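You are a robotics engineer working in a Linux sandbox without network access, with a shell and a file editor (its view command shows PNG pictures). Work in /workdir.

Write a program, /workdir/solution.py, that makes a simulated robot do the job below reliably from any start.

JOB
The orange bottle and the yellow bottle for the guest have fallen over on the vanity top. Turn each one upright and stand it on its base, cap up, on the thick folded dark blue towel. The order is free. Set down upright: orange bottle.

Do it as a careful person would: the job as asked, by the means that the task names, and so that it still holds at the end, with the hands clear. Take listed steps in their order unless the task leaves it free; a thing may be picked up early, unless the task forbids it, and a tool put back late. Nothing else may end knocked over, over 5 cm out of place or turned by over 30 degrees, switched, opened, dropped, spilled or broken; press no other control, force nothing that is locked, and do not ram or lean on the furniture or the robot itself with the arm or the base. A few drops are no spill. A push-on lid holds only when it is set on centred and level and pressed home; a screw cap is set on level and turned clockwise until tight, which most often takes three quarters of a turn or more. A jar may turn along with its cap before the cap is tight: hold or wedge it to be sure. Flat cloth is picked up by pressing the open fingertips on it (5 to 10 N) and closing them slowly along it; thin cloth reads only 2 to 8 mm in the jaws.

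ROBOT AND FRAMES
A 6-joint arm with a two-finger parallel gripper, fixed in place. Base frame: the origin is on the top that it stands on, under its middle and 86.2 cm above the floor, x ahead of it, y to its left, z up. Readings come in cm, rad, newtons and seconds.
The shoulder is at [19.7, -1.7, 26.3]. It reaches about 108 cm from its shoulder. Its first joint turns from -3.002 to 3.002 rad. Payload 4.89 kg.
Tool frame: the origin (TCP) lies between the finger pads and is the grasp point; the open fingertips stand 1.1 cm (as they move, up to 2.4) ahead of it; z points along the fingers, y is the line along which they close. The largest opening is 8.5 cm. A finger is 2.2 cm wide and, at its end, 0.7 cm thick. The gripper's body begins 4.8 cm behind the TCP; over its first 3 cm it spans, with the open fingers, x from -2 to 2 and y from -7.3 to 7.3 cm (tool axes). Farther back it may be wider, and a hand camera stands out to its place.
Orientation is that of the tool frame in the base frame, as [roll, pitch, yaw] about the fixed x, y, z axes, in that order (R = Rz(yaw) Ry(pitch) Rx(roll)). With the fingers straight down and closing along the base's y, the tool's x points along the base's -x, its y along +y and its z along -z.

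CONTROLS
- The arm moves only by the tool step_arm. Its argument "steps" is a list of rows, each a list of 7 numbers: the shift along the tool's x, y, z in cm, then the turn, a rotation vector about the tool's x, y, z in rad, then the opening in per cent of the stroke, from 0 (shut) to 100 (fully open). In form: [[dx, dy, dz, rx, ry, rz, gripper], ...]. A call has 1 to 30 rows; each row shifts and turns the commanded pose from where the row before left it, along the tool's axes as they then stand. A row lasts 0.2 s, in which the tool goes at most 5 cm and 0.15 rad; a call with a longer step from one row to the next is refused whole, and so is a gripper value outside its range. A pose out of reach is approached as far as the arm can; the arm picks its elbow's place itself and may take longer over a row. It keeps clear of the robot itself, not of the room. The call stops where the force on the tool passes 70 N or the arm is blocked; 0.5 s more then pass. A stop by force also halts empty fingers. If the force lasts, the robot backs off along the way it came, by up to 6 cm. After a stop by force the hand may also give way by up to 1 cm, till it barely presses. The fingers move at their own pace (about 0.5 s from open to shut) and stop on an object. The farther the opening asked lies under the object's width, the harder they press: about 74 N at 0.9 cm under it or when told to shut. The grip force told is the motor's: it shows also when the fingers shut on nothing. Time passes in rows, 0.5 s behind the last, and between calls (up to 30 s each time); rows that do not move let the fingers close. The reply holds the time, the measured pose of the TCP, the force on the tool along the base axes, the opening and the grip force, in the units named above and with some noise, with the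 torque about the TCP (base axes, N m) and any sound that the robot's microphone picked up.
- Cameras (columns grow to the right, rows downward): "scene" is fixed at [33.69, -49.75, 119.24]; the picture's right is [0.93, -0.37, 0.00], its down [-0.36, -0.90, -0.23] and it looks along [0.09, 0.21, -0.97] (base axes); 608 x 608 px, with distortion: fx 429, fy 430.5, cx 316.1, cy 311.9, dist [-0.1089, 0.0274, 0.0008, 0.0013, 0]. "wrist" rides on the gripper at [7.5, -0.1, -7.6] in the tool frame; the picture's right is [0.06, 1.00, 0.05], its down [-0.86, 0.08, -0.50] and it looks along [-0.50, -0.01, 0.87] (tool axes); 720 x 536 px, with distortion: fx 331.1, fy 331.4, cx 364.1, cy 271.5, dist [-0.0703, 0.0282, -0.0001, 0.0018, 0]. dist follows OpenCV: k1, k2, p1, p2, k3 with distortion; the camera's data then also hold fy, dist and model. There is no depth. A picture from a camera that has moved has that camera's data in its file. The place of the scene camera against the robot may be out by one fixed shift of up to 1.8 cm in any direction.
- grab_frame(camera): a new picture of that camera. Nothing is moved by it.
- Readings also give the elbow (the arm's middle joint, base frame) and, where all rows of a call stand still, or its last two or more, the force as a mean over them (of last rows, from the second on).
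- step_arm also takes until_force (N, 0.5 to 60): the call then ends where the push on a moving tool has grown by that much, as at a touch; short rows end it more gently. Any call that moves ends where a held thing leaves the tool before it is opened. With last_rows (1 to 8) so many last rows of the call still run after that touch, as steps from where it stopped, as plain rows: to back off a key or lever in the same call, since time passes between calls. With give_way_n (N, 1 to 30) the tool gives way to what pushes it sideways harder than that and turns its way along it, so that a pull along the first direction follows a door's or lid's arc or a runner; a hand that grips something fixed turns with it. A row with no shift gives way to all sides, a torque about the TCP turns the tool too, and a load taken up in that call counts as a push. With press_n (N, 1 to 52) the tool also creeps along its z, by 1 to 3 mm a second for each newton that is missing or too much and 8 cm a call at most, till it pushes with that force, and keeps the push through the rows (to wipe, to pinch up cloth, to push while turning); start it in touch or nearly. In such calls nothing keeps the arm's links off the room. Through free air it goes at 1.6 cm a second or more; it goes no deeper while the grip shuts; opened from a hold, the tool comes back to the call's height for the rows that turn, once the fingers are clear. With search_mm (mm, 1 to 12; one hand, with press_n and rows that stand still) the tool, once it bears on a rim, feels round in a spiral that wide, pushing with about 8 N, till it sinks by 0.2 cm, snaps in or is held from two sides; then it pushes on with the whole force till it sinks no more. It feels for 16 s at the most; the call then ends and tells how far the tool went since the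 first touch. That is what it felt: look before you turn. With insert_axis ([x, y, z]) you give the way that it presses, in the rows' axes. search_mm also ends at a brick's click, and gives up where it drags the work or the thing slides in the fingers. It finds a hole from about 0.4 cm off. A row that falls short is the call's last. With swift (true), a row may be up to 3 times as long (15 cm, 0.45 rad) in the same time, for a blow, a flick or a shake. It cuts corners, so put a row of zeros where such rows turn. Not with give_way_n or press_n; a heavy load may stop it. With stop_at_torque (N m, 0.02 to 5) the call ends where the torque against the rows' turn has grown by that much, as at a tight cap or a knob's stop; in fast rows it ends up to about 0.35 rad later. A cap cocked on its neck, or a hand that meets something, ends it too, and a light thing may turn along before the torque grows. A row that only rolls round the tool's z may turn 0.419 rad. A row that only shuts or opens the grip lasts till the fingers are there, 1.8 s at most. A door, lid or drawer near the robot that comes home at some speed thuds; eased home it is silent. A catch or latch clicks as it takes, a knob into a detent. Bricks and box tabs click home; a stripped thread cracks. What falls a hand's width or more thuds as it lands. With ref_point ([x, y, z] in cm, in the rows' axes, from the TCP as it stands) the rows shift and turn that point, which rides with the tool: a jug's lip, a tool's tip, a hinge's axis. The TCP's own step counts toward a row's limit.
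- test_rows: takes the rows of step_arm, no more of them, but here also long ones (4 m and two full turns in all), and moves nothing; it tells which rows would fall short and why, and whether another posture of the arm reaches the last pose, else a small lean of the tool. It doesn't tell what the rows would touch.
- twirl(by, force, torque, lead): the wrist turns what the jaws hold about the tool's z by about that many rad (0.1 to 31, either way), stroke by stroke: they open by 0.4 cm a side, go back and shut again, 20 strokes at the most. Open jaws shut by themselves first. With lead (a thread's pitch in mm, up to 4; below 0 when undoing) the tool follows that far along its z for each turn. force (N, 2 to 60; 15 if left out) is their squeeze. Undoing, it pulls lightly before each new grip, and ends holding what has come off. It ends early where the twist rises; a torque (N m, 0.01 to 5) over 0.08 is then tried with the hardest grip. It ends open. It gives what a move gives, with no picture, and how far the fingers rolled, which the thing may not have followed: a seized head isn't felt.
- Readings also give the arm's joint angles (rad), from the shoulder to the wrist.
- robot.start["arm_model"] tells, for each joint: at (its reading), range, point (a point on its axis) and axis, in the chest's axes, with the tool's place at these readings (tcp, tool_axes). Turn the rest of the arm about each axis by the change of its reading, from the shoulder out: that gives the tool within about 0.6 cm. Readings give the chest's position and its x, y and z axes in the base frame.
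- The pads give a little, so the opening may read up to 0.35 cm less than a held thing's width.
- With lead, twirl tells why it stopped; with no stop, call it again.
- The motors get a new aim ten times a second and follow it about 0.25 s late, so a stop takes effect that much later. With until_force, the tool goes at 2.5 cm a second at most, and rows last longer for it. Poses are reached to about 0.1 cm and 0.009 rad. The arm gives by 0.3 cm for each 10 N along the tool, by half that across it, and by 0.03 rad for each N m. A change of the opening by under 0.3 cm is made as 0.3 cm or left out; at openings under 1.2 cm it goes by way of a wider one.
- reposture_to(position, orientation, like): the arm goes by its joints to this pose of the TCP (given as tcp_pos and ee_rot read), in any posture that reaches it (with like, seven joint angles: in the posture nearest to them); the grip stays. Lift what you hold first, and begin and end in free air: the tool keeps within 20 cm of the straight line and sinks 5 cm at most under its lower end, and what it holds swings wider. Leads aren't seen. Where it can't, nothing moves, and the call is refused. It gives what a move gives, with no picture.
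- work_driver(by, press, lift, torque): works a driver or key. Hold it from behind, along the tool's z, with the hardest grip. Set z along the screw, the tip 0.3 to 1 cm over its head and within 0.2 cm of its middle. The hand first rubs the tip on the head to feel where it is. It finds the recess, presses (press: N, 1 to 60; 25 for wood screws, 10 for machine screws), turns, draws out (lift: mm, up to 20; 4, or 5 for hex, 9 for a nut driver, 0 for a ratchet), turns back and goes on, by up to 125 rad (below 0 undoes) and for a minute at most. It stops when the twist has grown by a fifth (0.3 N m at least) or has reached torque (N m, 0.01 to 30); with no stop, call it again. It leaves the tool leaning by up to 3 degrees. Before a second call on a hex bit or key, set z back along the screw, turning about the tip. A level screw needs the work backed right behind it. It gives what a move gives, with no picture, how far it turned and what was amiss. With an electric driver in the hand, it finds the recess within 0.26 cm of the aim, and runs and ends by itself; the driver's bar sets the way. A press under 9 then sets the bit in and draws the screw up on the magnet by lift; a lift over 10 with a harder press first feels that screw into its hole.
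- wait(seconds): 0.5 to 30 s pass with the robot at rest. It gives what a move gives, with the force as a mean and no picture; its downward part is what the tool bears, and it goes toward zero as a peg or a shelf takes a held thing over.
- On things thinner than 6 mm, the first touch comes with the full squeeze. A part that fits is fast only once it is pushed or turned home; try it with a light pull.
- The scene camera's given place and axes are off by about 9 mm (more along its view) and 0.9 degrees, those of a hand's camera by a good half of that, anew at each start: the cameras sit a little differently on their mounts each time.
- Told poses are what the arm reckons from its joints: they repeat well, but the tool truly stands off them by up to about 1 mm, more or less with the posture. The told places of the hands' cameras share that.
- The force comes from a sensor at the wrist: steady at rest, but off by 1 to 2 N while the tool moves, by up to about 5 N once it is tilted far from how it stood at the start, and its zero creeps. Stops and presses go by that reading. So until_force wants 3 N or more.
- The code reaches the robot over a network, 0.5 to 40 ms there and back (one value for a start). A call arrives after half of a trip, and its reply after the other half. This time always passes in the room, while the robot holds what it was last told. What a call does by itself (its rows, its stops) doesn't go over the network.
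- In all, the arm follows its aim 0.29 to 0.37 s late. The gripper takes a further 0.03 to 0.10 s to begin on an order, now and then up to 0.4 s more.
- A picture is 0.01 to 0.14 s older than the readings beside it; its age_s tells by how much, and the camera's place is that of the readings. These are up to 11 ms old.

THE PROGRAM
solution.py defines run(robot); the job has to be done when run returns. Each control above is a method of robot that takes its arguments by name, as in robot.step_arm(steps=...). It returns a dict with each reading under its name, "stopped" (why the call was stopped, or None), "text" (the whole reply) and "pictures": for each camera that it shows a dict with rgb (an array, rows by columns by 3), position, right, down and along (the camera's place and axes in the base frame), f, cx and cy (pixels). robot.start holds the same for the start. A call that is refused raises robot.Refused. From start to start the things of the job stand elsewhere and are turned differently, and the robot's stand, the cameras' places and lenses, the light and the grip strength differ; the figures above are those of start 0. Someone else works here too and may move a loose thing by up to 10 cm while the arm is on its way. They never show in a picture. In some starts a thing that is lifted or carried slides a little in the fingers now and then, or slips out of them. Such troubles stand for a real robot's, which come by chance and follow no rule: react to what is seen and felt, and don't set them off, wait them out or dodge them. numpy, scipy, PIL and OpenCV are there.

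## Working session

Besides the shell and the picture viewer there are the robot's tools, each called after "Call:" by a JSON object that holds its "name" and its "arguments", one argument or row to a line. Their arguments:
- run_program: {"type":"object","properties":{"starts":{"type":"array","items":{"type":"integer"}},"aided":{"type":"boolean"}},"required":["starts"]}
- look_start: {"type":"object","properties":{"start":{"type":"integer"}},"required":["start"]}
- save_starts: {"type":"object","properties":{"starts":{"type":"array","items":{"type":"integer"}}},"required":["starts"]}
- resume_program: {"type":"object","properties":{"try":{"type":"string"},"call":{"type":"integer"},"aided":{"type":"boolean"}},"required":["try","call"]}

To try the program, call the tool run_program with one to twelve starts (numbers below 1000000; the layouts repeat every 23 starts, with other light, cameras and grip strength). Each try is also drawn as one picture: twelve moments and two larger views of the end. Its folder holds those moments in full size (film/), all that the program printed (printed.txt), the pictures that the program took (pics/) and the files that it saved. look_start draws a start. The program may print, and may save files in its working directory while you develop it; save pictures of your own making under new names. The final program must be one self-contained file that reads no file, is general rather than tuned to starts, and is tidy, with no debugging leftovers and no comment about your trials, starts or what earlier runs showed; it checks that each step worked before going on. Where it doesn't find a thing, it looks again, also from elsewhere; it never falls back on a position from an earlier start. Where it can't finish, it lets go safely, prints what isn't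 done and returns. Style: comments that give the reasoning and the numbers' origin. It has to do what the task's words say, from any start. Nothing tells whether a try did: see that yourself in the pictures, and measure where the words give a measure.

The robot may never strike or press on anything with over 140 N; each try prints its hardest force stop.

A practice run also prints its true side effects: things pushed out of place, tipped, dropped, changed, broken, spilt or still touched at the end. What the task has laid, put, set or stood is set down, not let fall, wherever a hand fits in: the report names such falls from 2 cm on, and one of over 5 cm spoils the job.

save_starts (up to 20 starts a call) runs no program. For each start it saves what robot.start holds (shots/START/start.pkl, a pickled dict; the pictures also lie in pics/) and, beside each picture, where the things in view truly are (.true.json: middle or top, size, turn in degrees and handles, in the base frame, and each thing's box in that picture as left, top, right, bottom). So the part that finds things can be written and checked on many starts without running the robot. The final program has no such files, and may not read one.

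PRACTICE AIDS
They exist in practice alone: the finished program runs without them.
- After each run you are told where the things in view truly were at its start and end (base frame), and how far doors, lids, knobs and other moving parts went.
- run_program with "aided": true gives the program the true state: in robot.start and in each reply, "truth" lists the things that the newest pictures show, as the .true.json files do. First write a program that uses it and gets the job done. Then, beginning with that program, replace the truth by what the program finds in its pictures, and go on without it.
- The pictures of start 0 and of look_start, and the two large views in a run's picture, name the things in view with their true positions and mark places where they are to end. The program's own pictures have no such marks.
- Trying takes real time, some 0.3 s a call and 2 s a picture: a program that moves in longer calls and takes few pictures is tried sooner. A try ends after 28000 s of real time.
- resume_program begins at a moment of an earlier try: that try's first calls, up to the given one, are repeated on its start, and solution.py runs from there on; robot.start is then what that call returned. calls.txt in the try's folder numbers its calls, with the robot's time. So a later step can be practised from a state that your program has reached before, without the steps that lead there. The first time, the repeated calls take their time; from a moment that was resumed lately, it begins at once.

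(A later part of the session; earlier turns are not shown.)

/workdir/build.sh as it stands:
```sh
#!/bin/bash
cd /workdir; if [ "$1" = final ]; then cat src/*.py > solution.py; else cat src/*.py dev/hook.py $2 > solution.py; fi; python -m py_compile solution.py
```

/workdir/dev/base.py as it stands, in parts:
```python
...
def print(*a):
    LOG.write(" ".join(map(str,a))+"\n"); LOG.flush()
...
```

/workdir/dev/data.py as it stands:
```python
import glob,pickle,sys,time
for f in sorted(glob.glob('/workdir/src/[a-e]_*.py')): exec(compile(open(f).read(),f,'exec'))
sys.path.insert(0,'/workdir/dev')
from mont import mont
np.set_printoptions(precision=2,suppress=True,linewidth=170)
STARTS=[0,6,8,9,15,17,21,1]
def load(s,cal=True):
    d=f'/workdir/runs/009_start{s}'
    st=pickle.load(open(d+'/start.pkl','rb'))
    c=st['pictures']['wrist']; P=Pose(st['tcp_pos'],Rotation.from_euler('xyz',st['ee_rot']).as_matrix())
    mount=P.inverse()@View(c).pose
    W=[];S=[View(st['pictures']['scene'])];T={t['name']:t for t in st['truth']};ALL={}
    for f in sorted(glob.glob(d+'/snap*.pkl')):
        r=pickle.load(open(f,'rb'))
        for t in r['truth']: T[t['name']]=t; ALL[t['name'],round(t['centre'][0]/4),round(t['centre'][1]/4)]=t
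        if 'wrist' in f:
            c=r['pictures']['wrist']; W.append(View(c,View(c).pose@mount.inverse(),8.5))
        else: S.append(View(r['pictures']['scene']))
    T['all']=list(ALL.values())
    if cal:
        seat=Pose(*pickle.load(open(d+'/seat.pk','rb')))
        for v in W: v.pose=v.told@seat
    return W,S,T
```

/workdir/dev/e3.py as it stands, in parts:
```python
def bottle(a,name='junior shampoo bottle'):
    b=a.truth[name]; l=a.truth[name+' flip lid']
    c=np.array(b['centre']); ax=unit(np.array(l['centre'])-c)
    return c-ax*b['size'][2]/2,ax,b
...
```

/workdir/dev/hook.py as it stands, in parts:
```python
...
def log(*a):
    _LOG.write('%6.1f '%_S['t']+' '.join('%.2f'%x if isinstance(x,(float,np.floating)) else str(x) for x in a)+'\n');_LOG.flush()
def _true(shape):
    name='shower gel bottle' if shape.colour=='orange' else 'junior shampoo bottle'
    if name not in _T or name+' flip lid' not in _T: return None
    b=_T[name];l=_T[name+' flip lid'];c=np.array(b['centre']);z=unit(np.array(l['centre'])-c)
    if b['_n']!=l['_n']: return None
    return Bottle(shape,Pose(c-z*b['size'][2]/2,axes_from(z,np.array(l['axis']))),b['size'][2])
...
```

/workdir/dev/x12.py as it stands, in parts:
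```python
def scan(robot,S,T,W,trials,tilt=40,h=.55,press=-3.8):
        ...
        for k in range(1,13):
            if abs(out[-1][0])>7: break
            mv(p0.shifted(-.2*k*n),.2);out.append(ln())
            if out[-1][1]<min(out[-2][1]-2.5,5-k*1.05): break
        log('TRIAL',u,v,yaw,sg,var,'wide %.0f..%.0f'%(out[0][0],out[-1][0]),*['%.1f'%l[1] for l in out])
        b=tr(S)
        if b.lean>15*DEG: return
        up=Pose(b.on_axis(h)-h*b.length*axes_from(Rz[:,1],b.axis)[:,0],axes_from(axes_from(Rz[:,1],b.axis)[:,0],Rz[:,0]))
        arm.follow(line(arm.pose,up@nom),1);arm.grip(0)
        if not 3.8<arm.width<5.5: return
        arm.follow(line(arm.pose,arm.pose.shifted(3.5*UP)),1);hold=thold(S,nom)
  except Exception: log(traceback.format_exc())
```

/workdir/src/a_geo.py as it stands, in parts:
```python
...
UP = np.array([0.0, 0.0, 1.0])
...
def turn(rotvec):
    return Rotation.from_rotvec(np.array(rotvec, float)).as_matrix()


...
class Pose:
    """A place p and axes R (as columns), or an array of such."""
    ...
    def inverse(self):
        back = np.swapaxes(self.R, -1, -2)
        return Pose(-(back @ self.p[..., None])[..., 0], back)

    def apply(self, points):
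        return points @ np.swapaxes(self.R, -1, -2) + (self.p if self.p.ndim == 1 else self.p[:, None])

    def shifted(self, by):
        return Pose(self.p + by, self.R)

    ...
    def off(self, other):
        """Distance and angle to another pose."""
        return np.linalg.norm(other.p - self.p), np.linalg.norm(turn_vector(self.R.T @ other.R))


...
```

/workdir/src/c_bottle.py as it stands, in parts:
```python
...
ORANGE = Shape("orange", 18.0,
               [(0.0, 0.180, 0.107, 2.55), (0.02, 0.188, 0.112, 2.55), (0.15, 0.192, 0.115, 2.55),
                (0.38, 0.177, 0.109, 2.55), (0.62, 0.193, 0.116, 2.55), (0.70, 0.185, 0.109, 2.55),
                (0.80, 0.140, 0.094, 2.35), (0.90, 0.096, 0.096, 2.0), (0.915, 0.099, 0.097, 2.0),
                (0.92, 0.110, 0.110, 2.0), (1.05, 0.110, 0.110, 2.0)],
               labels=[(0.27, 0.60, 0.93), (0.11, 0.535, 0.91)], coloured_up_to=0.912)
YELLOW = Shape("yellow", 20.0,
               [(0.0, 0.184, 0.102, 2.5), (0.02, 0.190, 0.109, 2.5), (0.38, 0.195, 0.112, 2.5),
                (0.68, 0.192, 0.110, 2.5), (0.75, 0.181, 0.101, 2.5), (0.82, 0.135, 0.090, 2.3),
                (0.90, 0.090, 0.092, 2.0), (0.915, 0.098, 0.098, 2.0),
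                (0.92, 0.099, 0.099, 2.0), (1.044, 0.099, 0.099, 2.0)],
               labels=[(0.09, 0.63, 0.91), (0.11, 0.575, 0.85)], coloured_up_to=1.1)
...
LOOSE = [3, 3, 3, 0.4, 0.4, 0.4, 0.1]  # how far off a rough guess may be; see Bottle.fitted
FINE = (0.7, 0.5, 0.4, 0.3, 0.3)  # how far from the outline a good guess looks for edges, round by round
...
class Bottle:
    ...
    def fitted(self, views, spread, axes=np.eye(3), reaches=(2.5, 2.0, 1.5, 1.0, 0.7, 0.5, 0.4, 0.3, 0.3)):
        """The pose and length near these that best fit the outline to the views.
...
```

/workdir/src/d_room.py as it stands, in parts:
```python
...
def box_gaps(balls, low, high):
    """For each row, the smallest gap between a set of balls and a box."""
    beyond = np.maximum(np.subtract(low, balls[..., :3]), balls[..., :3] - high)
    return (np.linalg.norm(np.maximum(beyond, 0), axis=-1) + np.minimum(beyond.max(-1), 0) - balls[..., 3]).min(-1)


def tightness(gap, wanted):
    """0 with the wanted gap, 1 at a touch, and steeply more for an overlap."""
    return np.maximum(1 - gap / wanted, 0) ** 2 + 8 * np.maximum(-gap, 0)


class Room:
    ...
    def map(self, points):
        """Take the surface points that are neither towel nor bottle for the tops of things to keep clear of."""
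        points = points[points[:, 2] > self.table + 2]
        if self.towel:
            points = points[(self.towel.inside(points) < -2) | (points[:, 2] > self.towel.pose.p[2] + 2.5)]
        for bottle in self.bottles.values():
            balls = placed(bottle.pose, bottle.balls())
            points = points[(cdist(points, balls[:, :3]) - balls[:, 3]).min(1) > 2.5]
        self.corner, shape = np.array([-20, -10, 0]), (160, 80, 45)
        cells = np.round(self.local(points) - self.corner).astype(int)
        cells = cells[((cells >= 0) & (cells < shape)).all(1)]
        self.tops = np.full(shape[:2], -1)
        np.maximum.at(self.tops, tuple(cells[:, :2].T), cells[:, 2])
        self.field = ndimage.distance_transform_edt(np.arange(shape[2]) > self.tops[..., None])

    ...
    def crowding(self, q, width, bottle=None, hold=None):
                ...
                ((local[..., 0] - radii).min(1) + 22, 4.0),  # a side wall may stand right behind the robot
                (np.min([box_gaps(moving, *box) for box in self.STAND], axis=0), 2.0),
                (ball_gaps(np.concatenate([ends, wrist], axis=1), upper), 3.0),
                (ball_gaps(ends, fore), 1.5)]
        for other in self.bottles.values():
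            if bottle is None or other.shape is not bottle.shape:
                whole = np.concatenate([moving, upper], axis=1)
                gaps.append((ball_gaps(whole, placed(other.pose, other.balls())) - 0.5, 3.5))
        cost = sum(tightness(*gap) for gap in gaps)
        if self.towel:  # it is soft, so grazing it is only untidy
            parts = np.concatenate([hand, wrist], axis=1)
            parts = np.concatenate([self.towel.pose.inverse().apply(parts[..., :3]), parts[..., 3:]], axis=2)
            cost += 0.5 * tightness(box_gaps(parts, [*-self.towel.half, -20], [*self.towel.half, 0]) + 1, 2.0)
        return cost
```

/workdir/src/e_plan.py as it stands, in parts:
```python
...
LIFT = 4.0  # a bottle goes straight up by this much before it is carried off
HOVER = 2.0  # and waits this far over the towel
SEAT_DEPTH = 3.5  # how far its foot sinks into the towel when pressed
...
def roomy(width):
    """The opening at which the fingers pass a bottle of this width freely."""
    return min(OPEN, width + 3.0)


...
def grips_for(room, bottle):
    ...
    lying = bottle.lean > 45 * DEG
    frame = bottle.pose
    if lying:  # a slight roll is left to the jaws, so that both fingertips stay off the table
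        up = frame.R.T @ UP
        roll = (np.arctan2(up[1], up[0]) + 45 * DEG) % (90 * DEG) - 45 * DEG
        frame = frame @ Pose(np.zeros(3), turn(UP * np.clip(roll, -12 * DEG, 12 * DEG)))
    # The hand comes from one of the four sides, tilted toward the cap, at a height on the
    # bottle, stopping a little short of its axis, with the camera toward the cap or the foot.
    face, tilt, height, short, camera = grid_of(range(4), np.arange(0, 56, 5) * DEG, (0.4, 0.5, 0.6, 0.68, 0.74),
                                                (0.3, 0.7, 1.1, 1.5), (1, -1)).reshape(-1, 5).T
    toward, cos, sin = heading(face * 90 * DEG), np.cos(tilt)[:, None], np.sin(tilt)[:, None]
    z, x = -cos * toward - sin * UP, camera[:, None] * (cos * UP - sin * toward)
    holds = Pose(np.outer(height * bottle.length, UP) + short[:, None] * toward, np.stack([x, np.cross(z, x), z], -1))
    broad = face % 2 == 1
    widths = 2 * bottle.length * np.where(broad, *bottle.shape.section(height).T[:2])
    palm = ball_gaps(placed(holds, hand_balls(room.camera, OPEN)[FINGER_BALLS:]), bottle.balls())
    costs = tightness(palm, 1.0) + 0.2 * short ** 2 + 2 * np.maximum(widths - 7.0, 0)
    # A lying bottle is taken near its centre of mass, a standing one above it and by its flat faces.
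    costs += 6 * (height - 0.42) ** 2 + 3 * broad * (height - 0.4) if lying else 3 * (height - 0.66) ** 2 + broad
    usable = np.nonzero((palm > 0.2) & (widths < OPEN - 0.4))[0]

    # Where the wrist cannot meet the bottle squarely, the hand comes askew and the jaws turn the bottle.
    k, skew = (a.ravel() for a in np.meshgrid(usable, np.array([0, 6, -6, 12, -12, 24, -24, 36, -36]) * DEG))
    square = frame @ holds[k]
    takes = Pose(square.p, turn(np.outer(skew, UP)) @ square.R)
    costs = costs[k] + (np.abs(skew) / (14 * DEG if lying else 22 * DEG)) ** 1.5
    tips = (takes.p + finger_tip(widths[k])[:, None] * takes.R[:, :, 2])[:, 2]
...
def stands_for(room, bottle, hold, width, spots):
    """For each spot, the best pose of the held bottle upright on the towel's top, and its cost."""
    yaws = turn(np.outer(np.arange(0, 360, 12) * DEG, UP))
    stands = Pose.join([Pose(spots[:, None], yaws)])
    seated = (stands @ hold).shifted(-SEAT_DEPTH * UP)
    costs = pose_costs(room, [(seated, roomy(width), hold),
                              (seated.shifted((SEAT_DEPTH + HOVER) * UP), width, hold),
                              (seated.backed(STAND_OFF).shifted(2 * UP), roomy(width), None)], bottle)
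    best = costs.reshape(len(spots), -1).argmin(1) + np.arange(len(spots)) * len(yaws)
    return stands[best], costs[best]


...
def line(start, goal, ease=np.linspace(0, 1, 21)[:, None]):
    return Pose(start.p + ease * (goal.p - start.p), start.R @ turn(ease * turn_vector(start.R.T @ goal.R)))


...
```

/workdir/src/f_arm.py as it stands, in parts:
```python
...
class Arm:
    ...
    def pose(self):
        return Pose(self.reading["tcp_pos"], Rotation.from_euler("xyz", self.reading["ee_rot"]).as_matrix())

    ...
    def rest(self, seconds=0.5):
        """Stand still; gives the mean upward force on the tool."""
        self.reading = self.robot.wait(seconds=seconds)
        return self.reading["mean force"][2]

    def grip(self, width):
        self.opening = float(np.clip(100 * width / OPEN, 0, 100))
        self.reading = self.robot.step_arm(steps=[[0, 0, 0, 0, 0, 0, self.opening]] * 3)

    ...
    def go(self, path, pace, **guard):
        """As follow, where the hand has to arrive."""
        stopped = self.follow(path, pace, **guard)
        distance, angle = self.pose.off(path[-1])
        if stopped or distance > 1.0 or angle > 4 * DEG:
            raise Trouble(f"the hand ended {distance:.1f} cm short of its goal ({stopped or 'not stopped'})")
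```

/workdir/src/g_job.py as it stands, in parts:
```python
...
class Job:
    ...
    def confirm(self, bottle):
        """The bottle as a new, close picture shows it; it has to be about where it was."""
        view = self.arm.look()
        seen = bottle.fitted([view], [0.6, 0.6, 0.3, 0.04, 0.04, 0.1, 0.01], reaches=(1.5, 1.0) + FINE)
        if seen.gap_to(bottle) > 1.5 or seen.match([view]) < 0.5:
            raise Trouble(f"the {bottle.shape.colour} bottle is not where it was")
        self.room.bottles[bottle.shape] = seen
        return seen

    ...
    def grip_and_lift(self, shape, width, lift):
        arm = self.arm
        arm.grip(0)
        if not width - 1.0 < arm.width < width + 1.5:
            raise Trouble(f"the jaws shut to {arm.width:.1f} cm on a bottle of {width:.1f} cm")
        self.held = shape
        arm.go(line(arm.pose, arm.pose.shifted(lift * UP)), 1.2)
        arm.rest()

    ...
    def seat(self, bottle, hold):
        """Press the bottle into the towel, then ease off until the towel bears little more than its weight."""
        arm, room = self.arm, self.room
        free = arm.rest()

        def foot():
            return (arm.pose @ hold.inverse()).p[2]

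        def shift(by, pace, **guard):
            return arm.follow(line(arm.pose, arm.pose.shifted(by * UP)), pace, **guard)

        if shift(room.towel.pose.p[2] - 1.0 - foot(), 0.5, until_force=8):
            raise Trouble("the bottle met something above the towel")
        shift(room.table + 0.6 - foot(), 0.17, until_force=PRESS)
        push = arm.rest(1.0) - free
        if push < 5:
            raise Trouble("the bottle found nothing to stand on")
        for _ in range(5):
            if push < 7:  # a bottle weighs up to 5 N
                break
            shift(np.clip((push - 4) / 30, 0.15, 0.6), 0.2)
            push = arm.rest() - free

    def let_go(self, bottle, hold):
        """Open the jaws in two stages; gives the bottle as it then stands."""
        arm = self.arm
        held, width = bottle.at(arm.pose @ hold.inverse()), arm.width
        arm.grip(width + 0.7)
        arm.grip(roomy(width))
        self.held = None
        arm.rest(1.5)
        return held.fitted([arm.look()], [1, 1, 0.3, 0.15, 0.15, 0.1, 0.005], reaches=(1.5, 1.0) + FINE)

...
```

```bash
cd /workdir
python - <<'E'
import re
def sub(f,a,b):
    s=open(f).read(); assert a in s,(f,a); open(f,'w').write(s.replace(a,b,1))
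sub('src/d_room.py','''        cost = sum(tightness(*gap) for gap in gaps)
        if self.towel:  # it is soft, so grazing it is only untidy
            parts = np.concatenate([hand, wrist], axis=1)
            parts = np.concatenate([self.towel.pose.inverse().apply(parts[..., :3]), parts[..., 3:]], axis=2)
            cost += 0.5 * tightness(box_gaps(parts, [*-self.towel.half, -20], [*self.towel.half, 0]) + 1, 2.0)
        return cost''','''        if self.towel:
            parts = np.concatenate([self.towel.pose.inverse().apply(moving[..., :3]), moving[..., 3:]], axis=2)
            gaps.append((box_gaps(parts, [*-self.towel.half, -20], [*self.towel.half, 0]) + 0.5, 3.0))
        return sum(tightness(*gap) for gap in gaps)''')
sub('src/d_room.py','''        points = points[points[:, 2] > self.table + 2]
''','''        points = points[points[:, 2] > self.table + 2]
        points = points[cKDTree(points).query_ball_point(points, 2.5, return_length=True) > 100]  # false matches are sparse
''')
sub('src/e_plan.py','HOVER = 2.0','HOVER = 3.5')
sub('src/e_plan.py','(0.4, 0.5, 0.6, 0.68, 0.74)','(0.42, 0.48, 0.54, 0.6)')
sub('src/e_plan.py','3 * (height - 0.66) ** 2 + broad','20 * (height - 0.54) ** 2 + broad')
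sub('src/e_plan.py','[(seated, roomy(width), hold),','[(seated, roomy(width), None),')
sub('src/g_job.py','''        seen = bottle.fitted([view], [0.6, 0.6, 0.3, 0.04, 0.04, 0.1, 0.01], reaches=(1.5, 1.0) + FINE)
''','''        seen = bottle.fitted([view] + self.sights[bottle.shape], LOOSE, reaches=FINE)
''')
sub('src/g_job.py','''        arm.grip(0)
        if not width''','''        empty = arm.rest()
        arm.grip(0)
        if not width''')
sub('src/g_job.py','''        arm.go(line(arm.pose, arm.pose.shifted(lift * UP)), 1.2)
        arm.rest()''','''        arm.go(line(arm.pose, arm.pose.shifted(lift * UP)), 1.2)
        self.weight = empty - arm.rest()''')
sub('src/g_job.py','''        for _ in range(5):
            if push < 7:  # a bottle weighs up to 5 N
                break
            shift(np.clip((push - 4) / 30, 0.15, 0.6), 0.2)
''','''        for _ in range(7):
            if abs(push - self.weight) < 0.5:
                break
            shift(np.clip(0.5 * np.log(max(push, 1) / self.weight), -0.4, 0.6), 0.2)
''')
sub('src/g_job.py','''        arm.grip(width + 0.7)
        arm.grip(roomy(width))
        self.held = None
        arm.rest(1.5)
''','''        for opening in (width + 0.4, width + 1.0, roomy(width)):
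            arm.grip(opening)
            arm.rest(1.0)
        self.held = None
''')
E
cat dev/t11.py | head -30; cat > dev/aid.py <<'E'
NM={ORANGE:'shower gel bottle',YELLOW:'junior shampoo bottle'}
def tr(j,S):
    b=_true(S)
    for cam in('wrist','scene','scene','wrist'):
        if b is None or _T[NM[S]]['_n']!=_S['calls']: j.arm.robot.grab_frame(camera=cam);b=_true(S)
    return b if _T[NM[S]]['_n']==_S['calls'] else None
_ch=Job.check_hold
def check_hold(j,b,hold):
    est=_ch(j,b,hold);t=tr(j,b.shape)
    if t is None: log('NOTRUTH');return hold
    h=t.pose.inverse()@j.arm.pose
    return h if h.off(hold)[1]<1.5 else Pose(np.zeros(3),turn(UP*np.pi))@h
Job.check_hold=check_hold
_lg=Job.let_go
def let_go(j,b,*a):
    r=_lg(j,b,*a);j.arm.robot.grab_frame(camera='scene');return tr(j,b.shape) or r
Job.let_go=let_go
E
./build.sh dev dev/aid.py
```

```text
exec(open('dev/data.py').read())
def getroom(d):
    r=Room.__new__(Room);r.vanity=Pose(*d['vanity']);r.side=d['side'];r.camera=Pose(*d['camera']);r.table=d['table'];t=d['towel'];r.towel=Towel(Pose(*t[:2]),*t[2:])
    r.bottles={sh:Bottle(sh,Pose(*b[:2]),b[2]) for sh,b in zip((ORANGE,YELLOW),d['bottles'])};r.map(d['P']);return r
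def gd(g,b): return 'c%.2f tilt%.0f h%.2f s%.1f cam%+.0f w%.1f'%(g.cost,np.degrees(np.arcsin(-g.hold.R[2,2])),g.hold.p[2]/b.length,np.linalg.norm(g.hold.p[:2]),np.sign(g.hold.R[2,0]),g.width)
if __name__=='__main__':
  for s,d in pickle.load(open('tmp/rooms.pkl','rb')).items():
    P=d['P'];hi=P[P[:,2]>2];n=cKDTree(hi).query_ball_point(hi,2.5,return_length=True);d['P']=hi[n>150]
    r=getroom(d)
    for sh,later in ((ORANGE,r.bottles[YELLOW]),(YELLOW,None)):
        b=r.bottles[sh];t0=time.time();G=grips_for(r,b);t1=time.time();pl=plans_for(r,b,G,later);t2=time.time()
        if not pl: print(s,sh.colour,'NONE',len(G));continue
        c,g,st=pl[0];over=(st@g.hold).shifted(UP*HOVER)
        path,ti=route(r,g.take.shifted(UP*LIFT),over,g.width,b,g.hold)
        print(s,sh.colour,'%.2f'%c,gd(g,b),'uv',r.towel.pose.inverse().apply(st.p)[:2],joints_for(g.take)[0],joints_for(over)[0],'route %.2f z%.0f'%(ti,path.p[:,2].max() if path else -1),'t %.1f %.1f %.1f'%(t1-t0,t2-t1,time.time()-t2))
        r.bottles[sh]=b.at(st.shifted(-3*UP))
```

Call:
{"name": "run_program", "arguments": {
  "starts": [1,6,9,14,17],
  "aided": true
}}

```text
start 1: the program ran to its end; ended at 165 s after 106 calls; force stops 0; side effects: none; picture: runs/028_start1/film.png
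truly, at the start (base frame, cm): shower gel bottle middle [64.0, 16.8, 3.0], turned 104.0 degrees; folded hand towel middle [39.2, 5.9, 2.0]; junior shampoo bottle middle [98.0, 31.3, 17.5], turned -177.0 degrees; shower gel bottle flip lid middle [54.7, 14.2, 3.0], turned to 0.0 degrees (shut 0.0, open 150.0); toilet roll middle [88.4, 2.2, 4.2], turned -65.0 degrees
truly, at the end (base frame, cm): shower gel bottle middle [33.4, 21.2, 3.3], turned -165.0 degrees; folded hand towel middle [39.2, 6.0, 1.4]; junior shampoo bottle middle [41.6, 1.6, 12.2], turned -108.0 degrees; junior shampoo bottle flip lid middle [41.6, 1.2, 22.9], turned to -0.0 degrees (shut 0.0, open 150.0); shower gel bottle flip lid middle [30.9, 30.4, 1.9], turned to -0.0 degrees (shut 0.0, open 150.0); measuring jug middle [16.9, 29.7, 6.6], turned 54.0 degrees; face cloth middle [42.0, 35.8, -0.2], its own corners [[54.9, 50.4, 0.2], [28.1, 49.1, -0.1], [29.1, 22.2, -0.2], [56.6, 23.3, 0.0]], 100% lying open; spray bottle trigger middle [11.0, 47.8, 21.5], turned to -0.0 degrees (shut 0.0, open 20.0); left mirror door middle [28.7, 51.8, 62.8], turned to 0.0 degrees (shut 0.0, open 105.0)
truly, parts that move: shower gel bottle flip lid turns from 0 (shut) to 150 (open) degrees: 0 at the start, 0 to 0 on the way, -0 at the end; junior shampoo bottle flip lid turns from 0 (shut) to 150 (open) degrees: -0 at the start, -0 to -0 on the way, -0 at the end; right mirror door turns from 0 (shut) to 105 (open) degrees: 0 at the start, 0 to 0 on the way, 0 at the end; hair dryer switch slides from 0 (shut) to 18 (open) mm: -0 at the start, -0 to -0 on the way, -0 at the end; toothbrush button slides from 0 (shut) to 1 (open) mm: -0 at the start, -0 to -0 on the way, -0 at the end; spray bottle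 trigger turns from 0 (shut) to 20 (open) degrees: -0 at the start, -0 to -0 on the way, -0 at the end; left mirror door turns from 0 (shut) to 105 (open) degrees: 0 at the start, 0 to 0 on the way, 0 at the end

start 6: the program ran to its end; ended at 172 s after 112 calls; force stops 0; side effects: shower gel was dropped, not set down; picture: runs/028_start6/film.png
truly, at the start (base frame, cm): shower gel bottle middle [65.2, 4.6, 1.5], turned 89.0 degrees; folded hand towel middle [41.7, 2.7, 1.9]; junior shampoo bottle middle [107.8, 19.6, 17.7], turned 176.0 degrees; shower gel bottle flip lid middle [55.6, 4.8, 1.5], turned to 0.0 degrees (shut 0.0, open 150.0); face cloth middle [49.8, 31.9, -0.4], its own corners [[65.5, 45.5, 0.5], [36.6, 47.8, -0.3], [34.6, 18.5, -0.4], [63.6, 17.1, -0.2]], 100% lying open; measuring jug middle [22.6, 26.8, 6.8], turned -15.0 degrees
truly, at the end (base frame, cm): shower gel bottle middle [31.3, 5.2, 3.8], turned 80.0 degrees; folded hand towel middle [40.9, 2.8, 1.3]; junior shampoo bottle middle [46.0, 1.9, 12.0], turned 72.0 degrees; junior shampoo bottle flip lid middle [46.0, 2.0, 22.7], turned to -0.0 degrees (shut 0.0, open 150.0)
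truly, parts that move: shower gel bottle flip lid turns from 0 (shut) to 150 (open) degrees: 0 at the start, 0 to 0 on the way, 0 at the end; junior shampoo bottle flip lid turns from 0 (shut) to 150 (open) degrees: -0 at the start, -0 to -0 on the way, -0 at the end; right mirror door turns from 0 (shut) to 105 (open) degrees: 0 at the start, 0 to 0 on the way, 0 at the end; hair dryer switch slides from 0 (shut) to 19 (open) mm: -0 at the start, -0 to -0 on the way, -0 at the end; toothbrush button slides from 0 (shut) to 2 (open) mm: -0 at the start, -0 to -0 on the way, -0 at the end

start 9: the program ran to its end; ended at 56 s after 36 calls; force stops 0; side effects: none; picture: runs/028_start9/film.png
truly, at the start (base frame, cm): shower gel bottle middle [65.3, 10.3, 2.7], turned -90.0 degrees; folded hand towel middle [39.7, -1.8, 1.7]; junior shampoo bottle middle [102.9, 21.3, 17.9], turned 177.0 degrees; face cloth middle [44.0, 32.5, -0.5], its own corners [[59.4, 46.4, -0.7], [30.5, 48.2, -0.4], [28.9, 18.6, -0.6], [58.3, 17.8, -0.4]], 100% lying open; bath salts lid middle [43.8, 54.8, 7.5], turned 176.0 degrees; measuring jug middle [18.6, 29.4, 6.7], turned 60.0 degrees; shower gel bottle flip lid middle [55.5, 10.7, 2.7], turned to 0.0 degrees (shut 0.0, open 150.0); bath salts jar middle [43.8, 54.8, 3.6], turned 176.0 degrees; left mirror door middle [31.7, 51.2, 66.7], turned to 0.0 degrees (shut 0.0, open 105.0); teaspoon middle [55.3, 55.1, -0.1], turned -123.0 degrees; lid middle [27.2, 55.4, 4.1], turned 23.0 degrees; wide-tooth comb middle [65.4, 46.3, -0.3], turned 179.0 degrees; body butter jar middle [27.2, 55.4, 1.7], turned 23.0 degrees
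truly, at the end (base frame, cm): shower gel bottle middle [67.0, 2.5, 1.5], turned -78.0 degrees; folded hand towel middle [39.7, -1.8, 1.7]; junior shampoo bottle middle [102.9, 21.3, 17.9], turned 177.0 degrees; shower gel bottle flip lid middle [57.4, 0.5, 1.5], turned to 0.0 degrees (shut 0.0, open 150.0); scrubbing brush middle [80.6, 11.6, 3.5], turned -93.0 degrees; toilet roll middle [78.7, 28.9, 4.2], turned -63.0 degrees; toilet roll middle [90.6, -0.4, 4.2], turned 62.0 degrees; face cloth middle [44.0, 32.5, -0.5], its own corners [[59.4, 46.4, -0.7], [30.5, 48.2, -0.4], [28.9, 18.6, -0.6], [58.3, 17.8, -0.4]], 100% lying open; wide-tooth comb middle [65.4, 46.3, -0.3], turned 179.0 degrees; cream cleanser middle [92.6, 37.6, 9.8], turned -122.0 degrees; hair dryer middle [100.1, 28.1, 2.2], turned 177.0 degrees; cream cleanser flip lid middle [92.6, 37.6, 21.0], turned to -0.0 degrees (shut 0.0, open 150.0); junior shampoo bottle flip lid middle [102.9, 21.3, 28.9], turned to -0.0 degrees (shut 0.0, open 150.0)
truly, parts that move: shower gel bottle flip lid turns from 0 (shut) to 150 (open) degrees: 0 at the start, 0 to 0 on the way, 0 at the end; left mirror door turns from 0 (shut) to 105 (open) degrees: 0 at the start, 0 to 0 on the way, 0 at the end; junior shampoo bottle flip lid turns from 0 (shut) to 150 (open) degrees: -0 at the start, -0 to -0 on the way, -0 at the end; cream cleanser flip lid turns from 0 (shut) to 150 (open) degrees: -0 at the start, -0 to -0 on the way, -0 at the end; right mirror door turns from 0 (shut) to 105 (open) degrees: 0 at the start, 0 to 0 on the way, 0 at the end

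    seen = self.confirm(bottle)
  File "solution.py", line 1410, in g
    try: r=f(self,*a,**k)
           ~^^^^^^^^^^^^^
  File "solution.py", line 1262, in confirm
    raise Trouble(f"the {bottle.shape.colour} bottle is not where it was")
<run_path>.Trouble: the orange bottle is not where it was

start 14: the program ran to its end; ended at 182 s after 118 calls; force stops 0; side effects: shower gel was dropped, not set down; picture: runs/028_start14/film.png
truly, at the start (base frame, cm): shower gel bottle middle [59.3, 16.6, 1.2], turned 92.0 degrees; folded hand towel middle [40.1, 6.5, 1.6]; junior shampoo bottle middle [102.0, 37.9, 17.7], turned -175.0 degrees
truly, at the end (base frame, cm): shower gel bottle middle [41.3, 14.0, 4.0], turned 1.0 degrees; folded hand towel middle [40.2, 7.3, 1.1]; junior shampoo bottle middle [40.0, 0.4, 12.0], turned -120.0 degrees; junior shampoo bottle flip lid middle [39.9, 0.4, 22.7], turned to -0.0 degrees (shut 0.0, open 150.0); shower gel bottle flip lid middle [41.1, 23.6, 3.5], turned to 0.0 degrees (shut 0.0, open 150.0); measuring jug middle [12.9, 34.2, 6.7], turned 31.0 degrees; face cloth middle [41.5, 40.2, -0.6], its own corners [[54.4, 56.4, -0.8], [25.5, 53.8, -0.5], [28.6, 24.0, -0.7], [58.0, 27.7, -0.5]], 100% lying open
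truly, parts that move: junior shampoo bottle flip lid turns from 0 (shut) to 150 (open) degrees: -0 at the start, -0 to -0 on the way, -0 at the end; right mirror door turns from 0 (shut) to 105 (open) degrees: 0 at the start, 0 to 0 on the way, 0 at the end; shower gel bottle flip lid turns from 0 (shut) to 150 (open) degrees: 0 at the start, 0 to 0 on the way, 0 at the end; top left vanity drawer slides from 0 (shut) to 647 (open) mm: 0 at the start, 0 to 0 on the way, 0 at the end; top right vanity drawer slides from 0 (shut) to 647 (open) mm: 0 at the start, 0 to 0 on the way, 0 at the end; toothbrush button slides from 0 (shut) to 2 (open) mm: -0 at the start, -0 to -0 on the way, -0 at the end

start 17: the program ran to its end; ended at 64 s after 41 calls; force stops 0; side effects: shower gel is still touched; picture: runs/028_start17/film.png
truly, at the start (base frame, cm): shower gel bottle middle [60.9, 17.8, 2.6], turned 95.0 degrees; folded hand towel middle [40.6, -1.1, 1.9]; junior shampoo bottle middle [90.8, 33.7, 16.2], turned -174.0 degrees; cream cleanser flip lid middle [75.9, 2.0, 19.9], turned to -0.0 degrees (shut 0.0, open 150.0)
truly, at the end (base frame, cm): shower gel bottle middle [61.7, 17.9, 2.6], turned -14.0 degrees; folded hand towel middle [40.6, -1.1, 1.9]; junior shampoo bottle middle [90.8, 33.7, 16.2], turned -174.0 degrees; shower gel bottle flip lid middle [53.3, 16.9, 2.5], turned to 0.0 degrees (shut 0.0, open 150.0); scrubbing brush middle [72.2, 21.5, 3.6], turned -81.0 degrees; cream cleanser middle [76.0, 2.0, 9.4], turned -98.0 degrees; cream cleanser flip lid middle [75.9, 2.0, 19.9], turned to -0.0 degrees (shut 0.0, open 150.0); hair dryer middle [87.2, 39.5, 2.4], turned -173.0 degrees; face cloth middle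 [35.2, 35.0, -0.2], its own corners [[47.2, 49.9, 0.8], [20.4, 47.4, -0.1], [23.4, 20.0, -0.2], [50.5, 23.8, -0.1]], 100% lying open; wide-tooth comb middle [52.3, 50.9, -0.1], turned -172.0 degrees; junior shampoo bottle flip lid middle [90.8, 33.7, 25.5], turned to -0.0 degrees (shut 0.0, open 150.0); hair dryer switch middle [91.1, 41.9, 4.1], slid to -0.0 (shut 0.0, open 1.7); tissue middle [70.7, 58.4, 2.8], its own corners [[78.7, 64.8, 2.3], [61.0, 61.6, 2.3], [61.6, 58.1, 6.1], [79.3, 61.4, 6.1]], 54% lying open; box middle [70.6, 58.9, 1.9], turned -170.0 degrees
truly, parts that move: cream cleanser flip lid turns from 0 (shut) to 150 (open) degrees: -0 at the start, -0 to -0 on the way, -0 at the end; junior shampoo bottle flip lid turns from 0 (shut) to 150 (open) degrees: -0 at the start, -0 to -0 on the way, -0 at the end; right mirror door turns from 0 (shut) to 105 (open) degrees: 0 at the start, 0 to 0 on the way, 0 at the end; hair dryer switch slides from 0 (shut) to 17 (open) mm: -0 at the start, -0 to -0 on the way, -0 at the end; shower gel bottle flip lid turns from 0 (shut) to 150 (open) degrees: 0 at the start, 0 to 0 on the way, 0 at the end
.shape)
  File "solution.py", line 1410, in g
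    try: r=f(self,*a,**k)
           ~^^^^^^^^^^^^^
  File "solution.py", line 1292, in check_hold
    raise Trouble(f"the {bottle.shape.colour} bottle has slipped out of the fingers")
<run_path>.Trouble: the orange bottle has slipped out of the fingers
```

```bash
cd /workdir && cat > dev/ev.py <<'E'
import sys,re
# compact log: only lines where tilts change by >=2 or non-call lines
for d in sys.argv[1:]:
    print('==',d);last=None
    for l in open('runs/%s/log.txt'%d):
        if '    snap' in l or '    test' in l or ' map (' in l: continue
        if '    #' in l:
            m=re.findall(r' ([sj])(\d+)',l.split('q [')[1]);cur={k:int(v) for k,v in m}
            if last is None or any(abs(cur[k]-last.get(k,cur[k]))>=2 for k in cur) or 'left' in l or 'stop' in l or 'heard' in l:
                print(re.sub(r'\s+',' ',re.sub(r'q \[.*?\]','',l)).replace("{'seconds': 0.5}",'').replace('step_arm','st')[:150])
            last={**(last or {}),**cur}
        else: print(re.sub(r'\s+',' ',l)[:190])
E
python dev/ev.py 028_start1 028_start6 028_start14
```

```text
== 028_start1
 4.0 #3 st 10 [86.12, 14.83, 46.85] F [-1.2, 0.4, -0.3] w 8.53 0.00 s90 j0 
 35.7 survey (11.5s) table -0.56 towel (array([39.31, 6.07, 4.94]), array([21.77, 16.32])) [39.2, 5.9, 2.0] 
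 orange mid[63.78 16.81 3.08] ax[-0.96 -0.28 0.01] lean 89.3 L 18.0 | err[-0.22 0.01 0.08] truetilt 90 
 yellow mid[97.97 31.32 17.57] ax[-0.01 -0. 1. ] lean 0.4 L 20.3 | err[-0.03 0.02 0.07] truetilt 0 
 35.7 choose (2.6s) cost 0.02 tilt20.0 h0.420 s0.30 cam+1 w 3.94 uv [4.5 0. ] yaw -97.80 
 53.5 confirm (0.1s) orange mid[63.85 16.81 3.03] ax[-0.96 -0.27 -0.02] lean 91.2 L 17.8 | err[-0.15 0.01 0.03] ax[ 0.06 -0.17 -1.17] truelean 90.0 L 18.2 
 63.5 check_hold (0.1s) tilt20.0 h0.423 s0.30 cam+1 -> tilt18.8 h0.455 s2.42 cam+1 orange mid[64.4 16.93 4.97] ax[-0.96 -0.27 -0.01] lean 90.6 L 17.8 | err[ 0.4 0.13 -0.13] ax[ 0.03 -0.11 0.
 68.9 #43 st 23 [39.08, 10.73, 16.32] F [1.5, -2.6, -5.4] w 4.00 84.70 s1 j0 
 69.9 check_hold (0.1s) tilt18.7 h0.441 s2.29 cam+1 -> tilt16.0 h0.411 s2.46 cam+1 orange mid[36.68 9.88 17.79] ax[-0.04 -0.04 1. ] lean 3.5 L 17.8 | err[-0.32 0.08 0.19] ax[-2.38 -1.91 -0.1
 77.8 #48 st 23 {'until_force': 20.0} [39.05, 10.7, 9.62] F [1.9, -3.2, 6.8] w 4.00 84.70 s1 j0 stopped in row 18: the force on the tool changed by as
 94.4 let_go (0.1s) orange mid[36.66 9.57 10.85] ax[0.09 0.04 1. ] lean 5.6 L 17.8 | err[-0.24 -0.23 -0.45] ax[ 4.49 2.28 -0.27] truelean 0.6 L 18.2 
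 98.8 choose (1.0s) cost 0.23 tilt25.0 h0.540 s0.70 cam-1 w 4.53 uv [-4.5 0. ] yaw -49.80 
 105.9 confirm (0.1s) yellow mid[97.95 31.29 17.63] ax[0. 0.01 1. ] lean 0.4 L 20.1 | err[-0.05 -0.01 0.13] ax[ 0.08 -0.19 0. ] truelean 0.5 L 20.2 
 115.9 check_hold (0.1s) tilt25.0 h0.546 s0.70 cam-1 -> tilt32.0 h0.438 s0.69 cam-1 yellow mid[97.82 31.28 23.8 ] ax[-0.13 0. 0.99] lean 7.3 L 20.1 | err[-0.28 -0.02 2.4 ] ax[-7.28 -0.39 -0.
 125.4 check_hold (0.1s) tilt24.7 h0.556 s0.81 cam-1 -> tilt21.2 h0.560 s0.62 cam-1 yellow mid[41.59 2.01 18.27] ax[0.03 0.05 1. ] lean 3.5 L 20.1 | err[-0.01 -0.09 0.07] ax[ 1.88 3.47 -0.1 
 128.9 #81 st 9 {'until_force': 8} [41.34, 1.46, 15.36] F [-2.4, -0.6, -6.8] w 4.50 91.20 s99 j0 
 133.2 #82 st 24 {'until_force': 20.0} [41.38, 1.37, 13.28] F [-2.1, -0.9, 4.1] w 4.50 91.70 s98 j1 stopped in row 19: the force on the tool changed b
 140.7 #88 st 3 [41.33, 1.43, 13.43] F [-1.67, -0.82, -1.01] w 4.93 0.10 s98 j2 
 148.2 let_go (0.1s) yellow mid[41.46 1.44 11.84] ax[ 0.01 -0.05 1. ] lean 2.8 L 20.1 | err[-0.14 -0.16 -0.36] ax[ 0.61 -0.6 -0.03] truelean 2.1 L 20.2 
 165.3 look_round (2.4s) table -0.56 towel (array([39.58, 5.81, 4.94]), array([22.14, 16.55])) [39.2, 6.0, 1.4] 
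 orange mid[33.3 21.2 3.29] ax[-0.27 0.95 -0.16] lean 99.2 L 18.2 | err[-0.1 0. -0.01] ax[-0.48 -0.26 -0.82] truelean 98.4 L 18.2 
 None 
== 028_start6
 4.6 #3 st 13 [89.88, 8.45, 47.08] F [-0.7, 0.2, 0.5] w 8.53 0.00 s90 j0 
 36.1 survey (12.6s) table -0.64 towel (array([41.82, 2.58, 4.86]), array([22.95, 17.11])) [41.7, 2.7, 1.9] 
 orange mid[65.1 4.6 1.61] ax[-1. 0.01 -0.06] lean 93.4 L 17.9 | err[-0.1 -0. 0.11] truetilt 90 
 yellow mid[107.77 19.59 17.85] ax[-0.01 -0. 1. ] lean 0.6 L 20.3 | err[-0.03 -0.01 0.15] truetilt 0 
 36.1 choose (2.8s) cost 0.08 tilt5.0 h0.420 s0.30 cam+1 w 6.36 uv [-6. 0.] yaw 92.69 
 53.3 confirm (0.1s) orange mid[65.13 4.61 1.42] ax[-1. 0.01 -0.02] lean 91.2 L 17.9 | err[-0.07 0.01 -0.08] ax[ 0.01 -0.45 -1.22] truelean 90.0 L 18.2 
 63.2 check_hold (0.1s) tilt5.0 h0.420 s0.30 cam+1 -> tilt6.9 h0.428 s0.33 cam+1 orange mid[65.33 4.54 5.42] ax[-1. 0.02 -0.03] lean 91.5 L 17.9 | err[ 0.03 -0.06 0.12] ax[ 0.02 -0.04 -1.45]
 68.6 #43 st 23 [48.24, 1.62, 16.23] F [-0.4, 0.6, -6.1] w 6.47 39.90 s0 j0 
 69.6 check_hold (0.1s) tilt8.4 h0.437 s0.48 cam+1 -> tilt9.2 h0.440 s0.53 cam+1 orange mid[47.73 1.69 17.32] ax[0.02 0.02 1. ] lean 1.4 L 17.9 | err[ 0.33 -0.01 -0.38] ax[ 0.44 1.56 -0.01] 
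 72.2 check_hold (0.1s) tilt8.9 h0.428 s0.86 cam+1 -> tilt10.5 h0.422 s1.07 cam+1 orange mid[47.52 1.67 17.45] ax[0.03 0. 1. ] lean 1.7 L 17.9 | err[-0.18 -0.03 -0.05] ax[ 1.74 0.1 -0.03] tr
 80.7 #51 st 23 {'until_force': 20.0} [48.55, 1.5, 9.1] F [-0.3, 0.5, 6.6] w 6.47 40.80 s0 j0 stopped in row 21: the force on the tool changed by as m
 88.1 #57 st 3 [48.53, 1.52, 9.47] F [-0.66, 0.4, -2.2] w 6.92 0.00 s87 j0 
 89.7 #58 wait 0 {'seconds': 1.0} [48.53, 1.52, 9.47] F [-0.68, 0.39, -2.39] w 6.92 0.00 s102 j0 
 95.4 let_go (0.1s) orange mid[47.61 0.51 10.67] ax[-0.07 -0. 1. ] lean 4.0 L 17.9 | err[16.31 -4.69 6.87] ax[ 51.27 -10.4 68.56] truelean 101.5 L 18.2 
 99.6 choose (1.3s) cost 0.10 tilt20.0 h0.540 s0.70 cam-1 w 4.52 uv [-4.5 0. ] yaw -99.31 
 107.4 confirm (0.1s) yellow mid[107.8 19.62 17.84] ax[-0. -0. 1.] lean 0.1 L 20.1 | err[-0. 0.02 0.14] ax[-0. -0.62 0. ] truelean 0.5 L 20.2 
 118.4 check_hold (0.1s) tilt20.0 h0.543 s0.70 cam-1 -> tilt24.6 h0.448 s0.29 cam-1 yellow mid[107.38 19.45 23.79] ax[-0.1 0.04 0.99] lean 6.0 L 20.1 | err[-0.62 -0.25 2.09] ax[-5.52 2.23 -0
 125.2 #77 st 30 [50.37, 3.89, 26.54] F [1.7, -0.4, -5.8] w 4.47 38.90 s102 j5 
 126.7 #78 st 4 [46.38, 2.45, 19.63] F [1.5, -0.4, -5.4] w 4.47 38.70 s102 j1 
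 127.7 check_hold (0.1s) tilt19.1 h0.552 s0.81 cam-1 -> tilt27.4 h0.458 s0.54 cam-1 yellow mid[46.29 2.05 20.56] ax[0.05 0.13 0.99] lean 8.1 L 20.1 | err[0.09 0.55 2.36] ax[ 3.67 6.89 -0.56]
 130.3 check_hold (0.1s) tilt19.8 h0.574 s0.96 cam-1 -> tilt29.7 h0.473 s0.51 cam-1 yellow mid[46.32 2.5 20.51] ax[0.09 0.16 0.98] lean 10.6 L 20.1 | err[0.12 0.6 2.11] ax[ 4.75 8.59 -0.97] 
 138.4 #86 st 23 {'until_force': 20.0} [46.56, 2.95, 13.01] F [1.5, -0.3, 6.8] w 4.47 38.70 s102 j1 stopped in row 20: the force on the tool changed b
 155.0 let_go (0.1s) yellow mid[45. 2.11 12.03] ax[-0.01 0.03 1. ] lean 1.7 L 20.1 | err[-1. 0.21 0.03] ax[-0.42 1.09 -0.02] truelean 0.5 L 20.2 
 172.4 look_round (2.9s) table -0.64 towel None [40.9, 2.8, 1.3] 
 orange mid[31.12 5.14 3.85] ax[-0.96 0.18 -0.21] lean 102.3 L 18.0 | err[-0.18 -0.06 0.05] truetilt 102 
 None 
== 028_start14
 5.7 #3 st 18 [86.44, 22.36, 46.99] F [-0.2, 0.5, 0.0] w 8.52 0.00 s90 j0 
 34.8 survey (11.3s) table -0.94 towel (array([40.06, 6.26, 4.56]), array([23.44, 17.55])) [40.1, 6.5, 1.6] 
 orange mid[59.13 16.57 1.31] ax[-1. -0.04 -0.04] lean 92.1 L 17.9 | err[-0.17 -0.03 0.11] truetilt 90 
 yellow mid[101.72 37.78 18.04] ax[0. 0. 1.] lean 0.2 L 20.0 | err[-0.28 -0.12 0.34] truetilt 0 
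 34.8 choose (3.1s) cost 0.08 tilt5.0 h0.420 s0.30 cam+1 w 6.38 uv [-6. 0.] yaw 90.63 
 52.8 confirm (0.1s) orange mid[59.16 16.58 1.13] ax[-1. -0.04 -0.02] lean 91.2 L 17.9 | err[-0.14 -0.02 -0.07] ax[ 0.01 0.06 -1.2 ] truelean 90.0 L 18.2 
 62.5 check_hold (0.1s) tilt5.0 h0.419 s0.30 cam+1 -> tilt10.0 h0.427 s0.59 cam+1 orange mid[59.37 16.55 4.88] ax[-1. -0.02 0.05] lean 87.4 L 17.9 | err[ 0.07 -0.05 -0.22] ax[0.02 1.13 2.61]
 69.4 #43 st 30 [40.08, -0.13, 15.78] F [-1.2, 1.9, -0.7] w 6.53 24.00 s0 j0 
 70.4 check_hold (0.1s) tilt7.4 h0.430 s0.31 cam+1 -> tilt10.1 h0.420 s0.52 cam+1 orange mid[39.98 0.31 17.23] ax[ 0.02 -0.05 1. ] lean 3.1 L 17.9 | err[-0.12 0.11 0.03] ax[ 1.31 -2.21 -0.08
 78.6 #48 st 24 {'until_force': 20.0} [40.02, -0.1, 8.92] F [-0.6, 2.1, 12.0] w 6.53 23.10 s0 j0 stopped in row 20: the force on the tool changed by a
 93.5 #62 st 3 [40.02, -0.12, 9.48] F [-0.93, 2.24, 1.99] w 6.96 0.10 s80 j0 
 95.0 #63 wait 0 {'seconds': 1.0} [40.02, -0.12, 9.48] F [-0.96, 2.22, 1.83] w 6.96 0.10 s95 j0 
 100.7 let_go (0.1s) orange mid[40.41 -0.02 10.77] ax[-0.02 -0.02 1. ] lean 1.5 L 17.9 | err[ -0.89 -14.12 6.77] ax[ 0.29 -58.38 61.44] truelean 94.2 L 18.2 
 104.7 choose (2.3s) cost 0.10 tilt20.0 h0.540 s0.70 cam-1 w 4.45 uv [-6. 0.] yaw -29.37 
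 114.5 confirm (0.1s) yellow mid[101.89 37.92 17.84] ax[0.01 0. 1. ] lean 0.5 L 20.0 | err[-0.11 0.02 0.14] ax[ 0.51 -0.35 -0. ] truelean 0.5 L 20.2 
 125.4 check_hold (0.1s) tilt20.0 h0.540 s0.70 cam-1 -> tilt29.3 h0.444 s0.20 cam-1 yellow mid[101.17 37.88 23.71] ax[-0.15 -0.04 0.99] lean 8.8 L 20.0 | err[-0.83 -0.12 2.11] ax[-8.49 -2.54
 136.1 check_hold (0.1s) tilt20.6 h0.553 s0.87 cam-1 -> tilt24.8 h0.437 s0.76 cam-1 yellow mid[39.86 0.23 20.21] ax[-0.03 -0.07 1. ] lean 4.2 L 20.0 | err[-0.14 -0.17 2.31] ax[-1.35 -3.75 -0
 145.1 #88 st 28 {'until_force': 20.0} [39.52, -0.52, 12.29] F [-0.6, 2.8, 12.2] w 4.51 23.90 s93 j1 stopped in row 23: the force on the tool changed 
 165.3 let_go (0.1s) yellow mid[39.67 0.36 11.38] ax[0.01 0.03 1. ] lean 1.7 L 20.0 | err[-0.33 -0.04 -0.62] ax[ 0.93 1.7 -0.02] truelean 0.5 L 20.2 
 182.1 look_round (3.6s) table -0.94 towel None [40.2, 7.3, 1.1] 
 orange mid[41.22 14.05 4.06] ax[-0.02 1. -0.07] lean 94.2 L 18.1 | err[-0.08 0.05 0.06] ax[ 0.03 -0.08 -1.27] truelean 93.0 L 18.2 
 None 
```

```bash
cd /workdir
cat dev/rn.py; sed -n 28,45p runs/028_start17/log.txt | cut -c1-170; grep -n "snap\|check_hold" runs/028_start1/log.txt | cut -c1-60 | sed -n 12,40p | tr '\n' ';'
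```

```text
exec(open('/workdir/dev/data.py').read())
NAMES={'orange':'shower gel bottle','yellow':'junior shampoo bottle'}
def snaps(run):
    d='/workdir/runs/'+run;rs=sorted(glob.glob(d+'/room*.pkl'))
    seat=Pose(*pickle.load(open(rs[0],'rb'))['seat']) if rs else Pose(np.zeros(3),np.eye(3))
    def get(n):
        r=pickle.load(open(d+'/snap%03d.pkl'%n,'rb'));rd=r['reading'];tool=Pose(rd['tcp_pos'],Rotation.from_euler('xyz',rd['ee_rot']).as_matrix())
        if 'wrist' in r['pictures']: v=View(r['pictures']['wrist'],tool,rd['gripper_width']);v.pose=v.told@seat
        else: v=View(r['pictures']['scene']);v.tool=tool
        v.T={t['name']:t for t in r.get('truth') or []};v.rd=rd;return v
    return get,len(glob.glob(d+'/snap*.pkl'))
def tb(T,sh):
    n=NAMES[sh.colour]
    if n not in T or n+' flip lid' not in T: return None
    b=T[n];l=T[n+' flip lid'];c=np.array(b['centre']);z=unit(np.array(l['centre'])-c)
    return Bottle(sh,Pose(c-z*b['size'][2]/2,axes_from(z,np.array(l['axis']))),b['size'][2])
  31.8     #28 wait 0 {'seconds': 0.5} [41.71, 3.56, 43.01] F [-0.43, -0.98, -1.04] w 8.51 0.10 q [-0.33 -0.05  1.62  1.01  1.51 -0.81] s90 j0 
  31.8     snap 10 wrist
  33.9     #30 step_arm 7  [32.44, 9.02, 42.98] F [0.0, -0.5, -0.2] w 8.51 0.00 q [-0.12 -0.28  1.8   1.05  1.63 -1.02] s90 j0 
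  34.9     #31 wait 0 {'seconds': 0.5} [32.46, 9.01, 42.99] F [0.12, -0.48, -0.29] w 8.51 0.00 q [-0.12 -0.28  1.8   1.05  1.63 -1.02] s90 j0 
  34.9     snap 11 wrist
  34.9 map (0.6s)
  34.9 survey (11.5s) table -0.43 towel (array([40.56, -0.71,  5.07]), array([21.48, 16.22])) [40.6, -1.1, 1.9] 
         orange mid[61.33 17.79  3.05] ax[-0.99 -0.12 -0.02] lean 91.3 L 14.6 | err[ 0.43 -0.01  0.45] truetilt 90 
         yellow mid[90.76 33.64 16.51] ax[0.   0.01 1.  ] lean 0.6 L 17.4 | err[-0.04 -0.06  0.31] truetilt 0
  34.9     test None | every row is in reach
  34.9 choose (3.2s) cost 0.02 tilt10.0 h0.420 s0.30 cam+1 w 3.20 uv [4.5 2. ] yaw 106.10
  52.1     #34 step_arm 13  [60.88, 17.87, 11.24] F [-0.5, -1.1, -0.2] w 8.51 0.00 q [ 0.07  0.45  2.06  2.7   1.56 -0.05] s90 j0 
  53.1     #35 wait 0 {'seconds': 0.5} [60.89, 17.86, 11.26] F [-0.57, -1.17, -0.09] w 8.51 0.00 q [ 0.07  0.45  2.06  2.71  1.56 -0.05] s90 j0 
  53.1     snap 12 wrist
  53.1 confirm (0.1s) orange mid[61.15 17.78  2.7 ] ax[-0.99 -0.13 -0.02] lean 91.4 L 15.0 | err[ 0.25 -0.02  0.1 ] ax[ 0.    0.1  -0.73] truelean 90.7 L 16.0
  57.2     #37 step_arm 17 {'until_force': 7} [62.54, 18.01, 3.13] F [0.1, -1.4, 0.0] w 8.51 0.00 q [ 0.07  0.65  2.03  2.88  1.56 -0.05] s90 j0 
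  58.2     #38 wait 0 {'seconds': 0.5} [62.54, 18.01, 3.15] F [0.2, -1.57, -0.03] w 8.51 0.00 q [ 0.07  0.65  2.03  2.88  1.56 -0.05] s90 j0 
  60.2     #39 step_arm 3  [62.54, 18.01, 3.16] F [-0.05, -1.39, 0.28] w 3.57 52.70 q [ 0.08  0.65  2.03  2.88  1.56 -0.05] s90 j0 
32:  35.7     snap 11 wrist;41:  53.5     snap 12 wrist;48:  63.5     snap 13 wrist;49:  63.5 check_hold (0.1s) tilt20.0 h0.423 s0.30 cam+1 -> t;52:  69.9     snap 14 wrist;53:  69.9 check_hold (0.1s) tilt18.7 h0.441 s2.29 cam+1 -> t;70:  94.4     snap 15 wrist;72:  94.4     snap 16 scene;79: 105.9     snap 17 wrist;86: 115.9     snap 18 wrist;87: 115.9 check_hold (0.1s) tilt25.0 h0.546 s0.70 cam-1 -> t;91: 125.4     snap 19 wrist;92: 125.4 check_hold (0.1s) tilt24.7 h0.556 s0.81 cam-1 -> t;107: 148.2     snap 20 wrist;109: 148.2     snap 21 scene;114: 158.2     snap 22 wrist;117: 162.0     snap 23 wrist;120: 165.3     snap 24 wrist;
```

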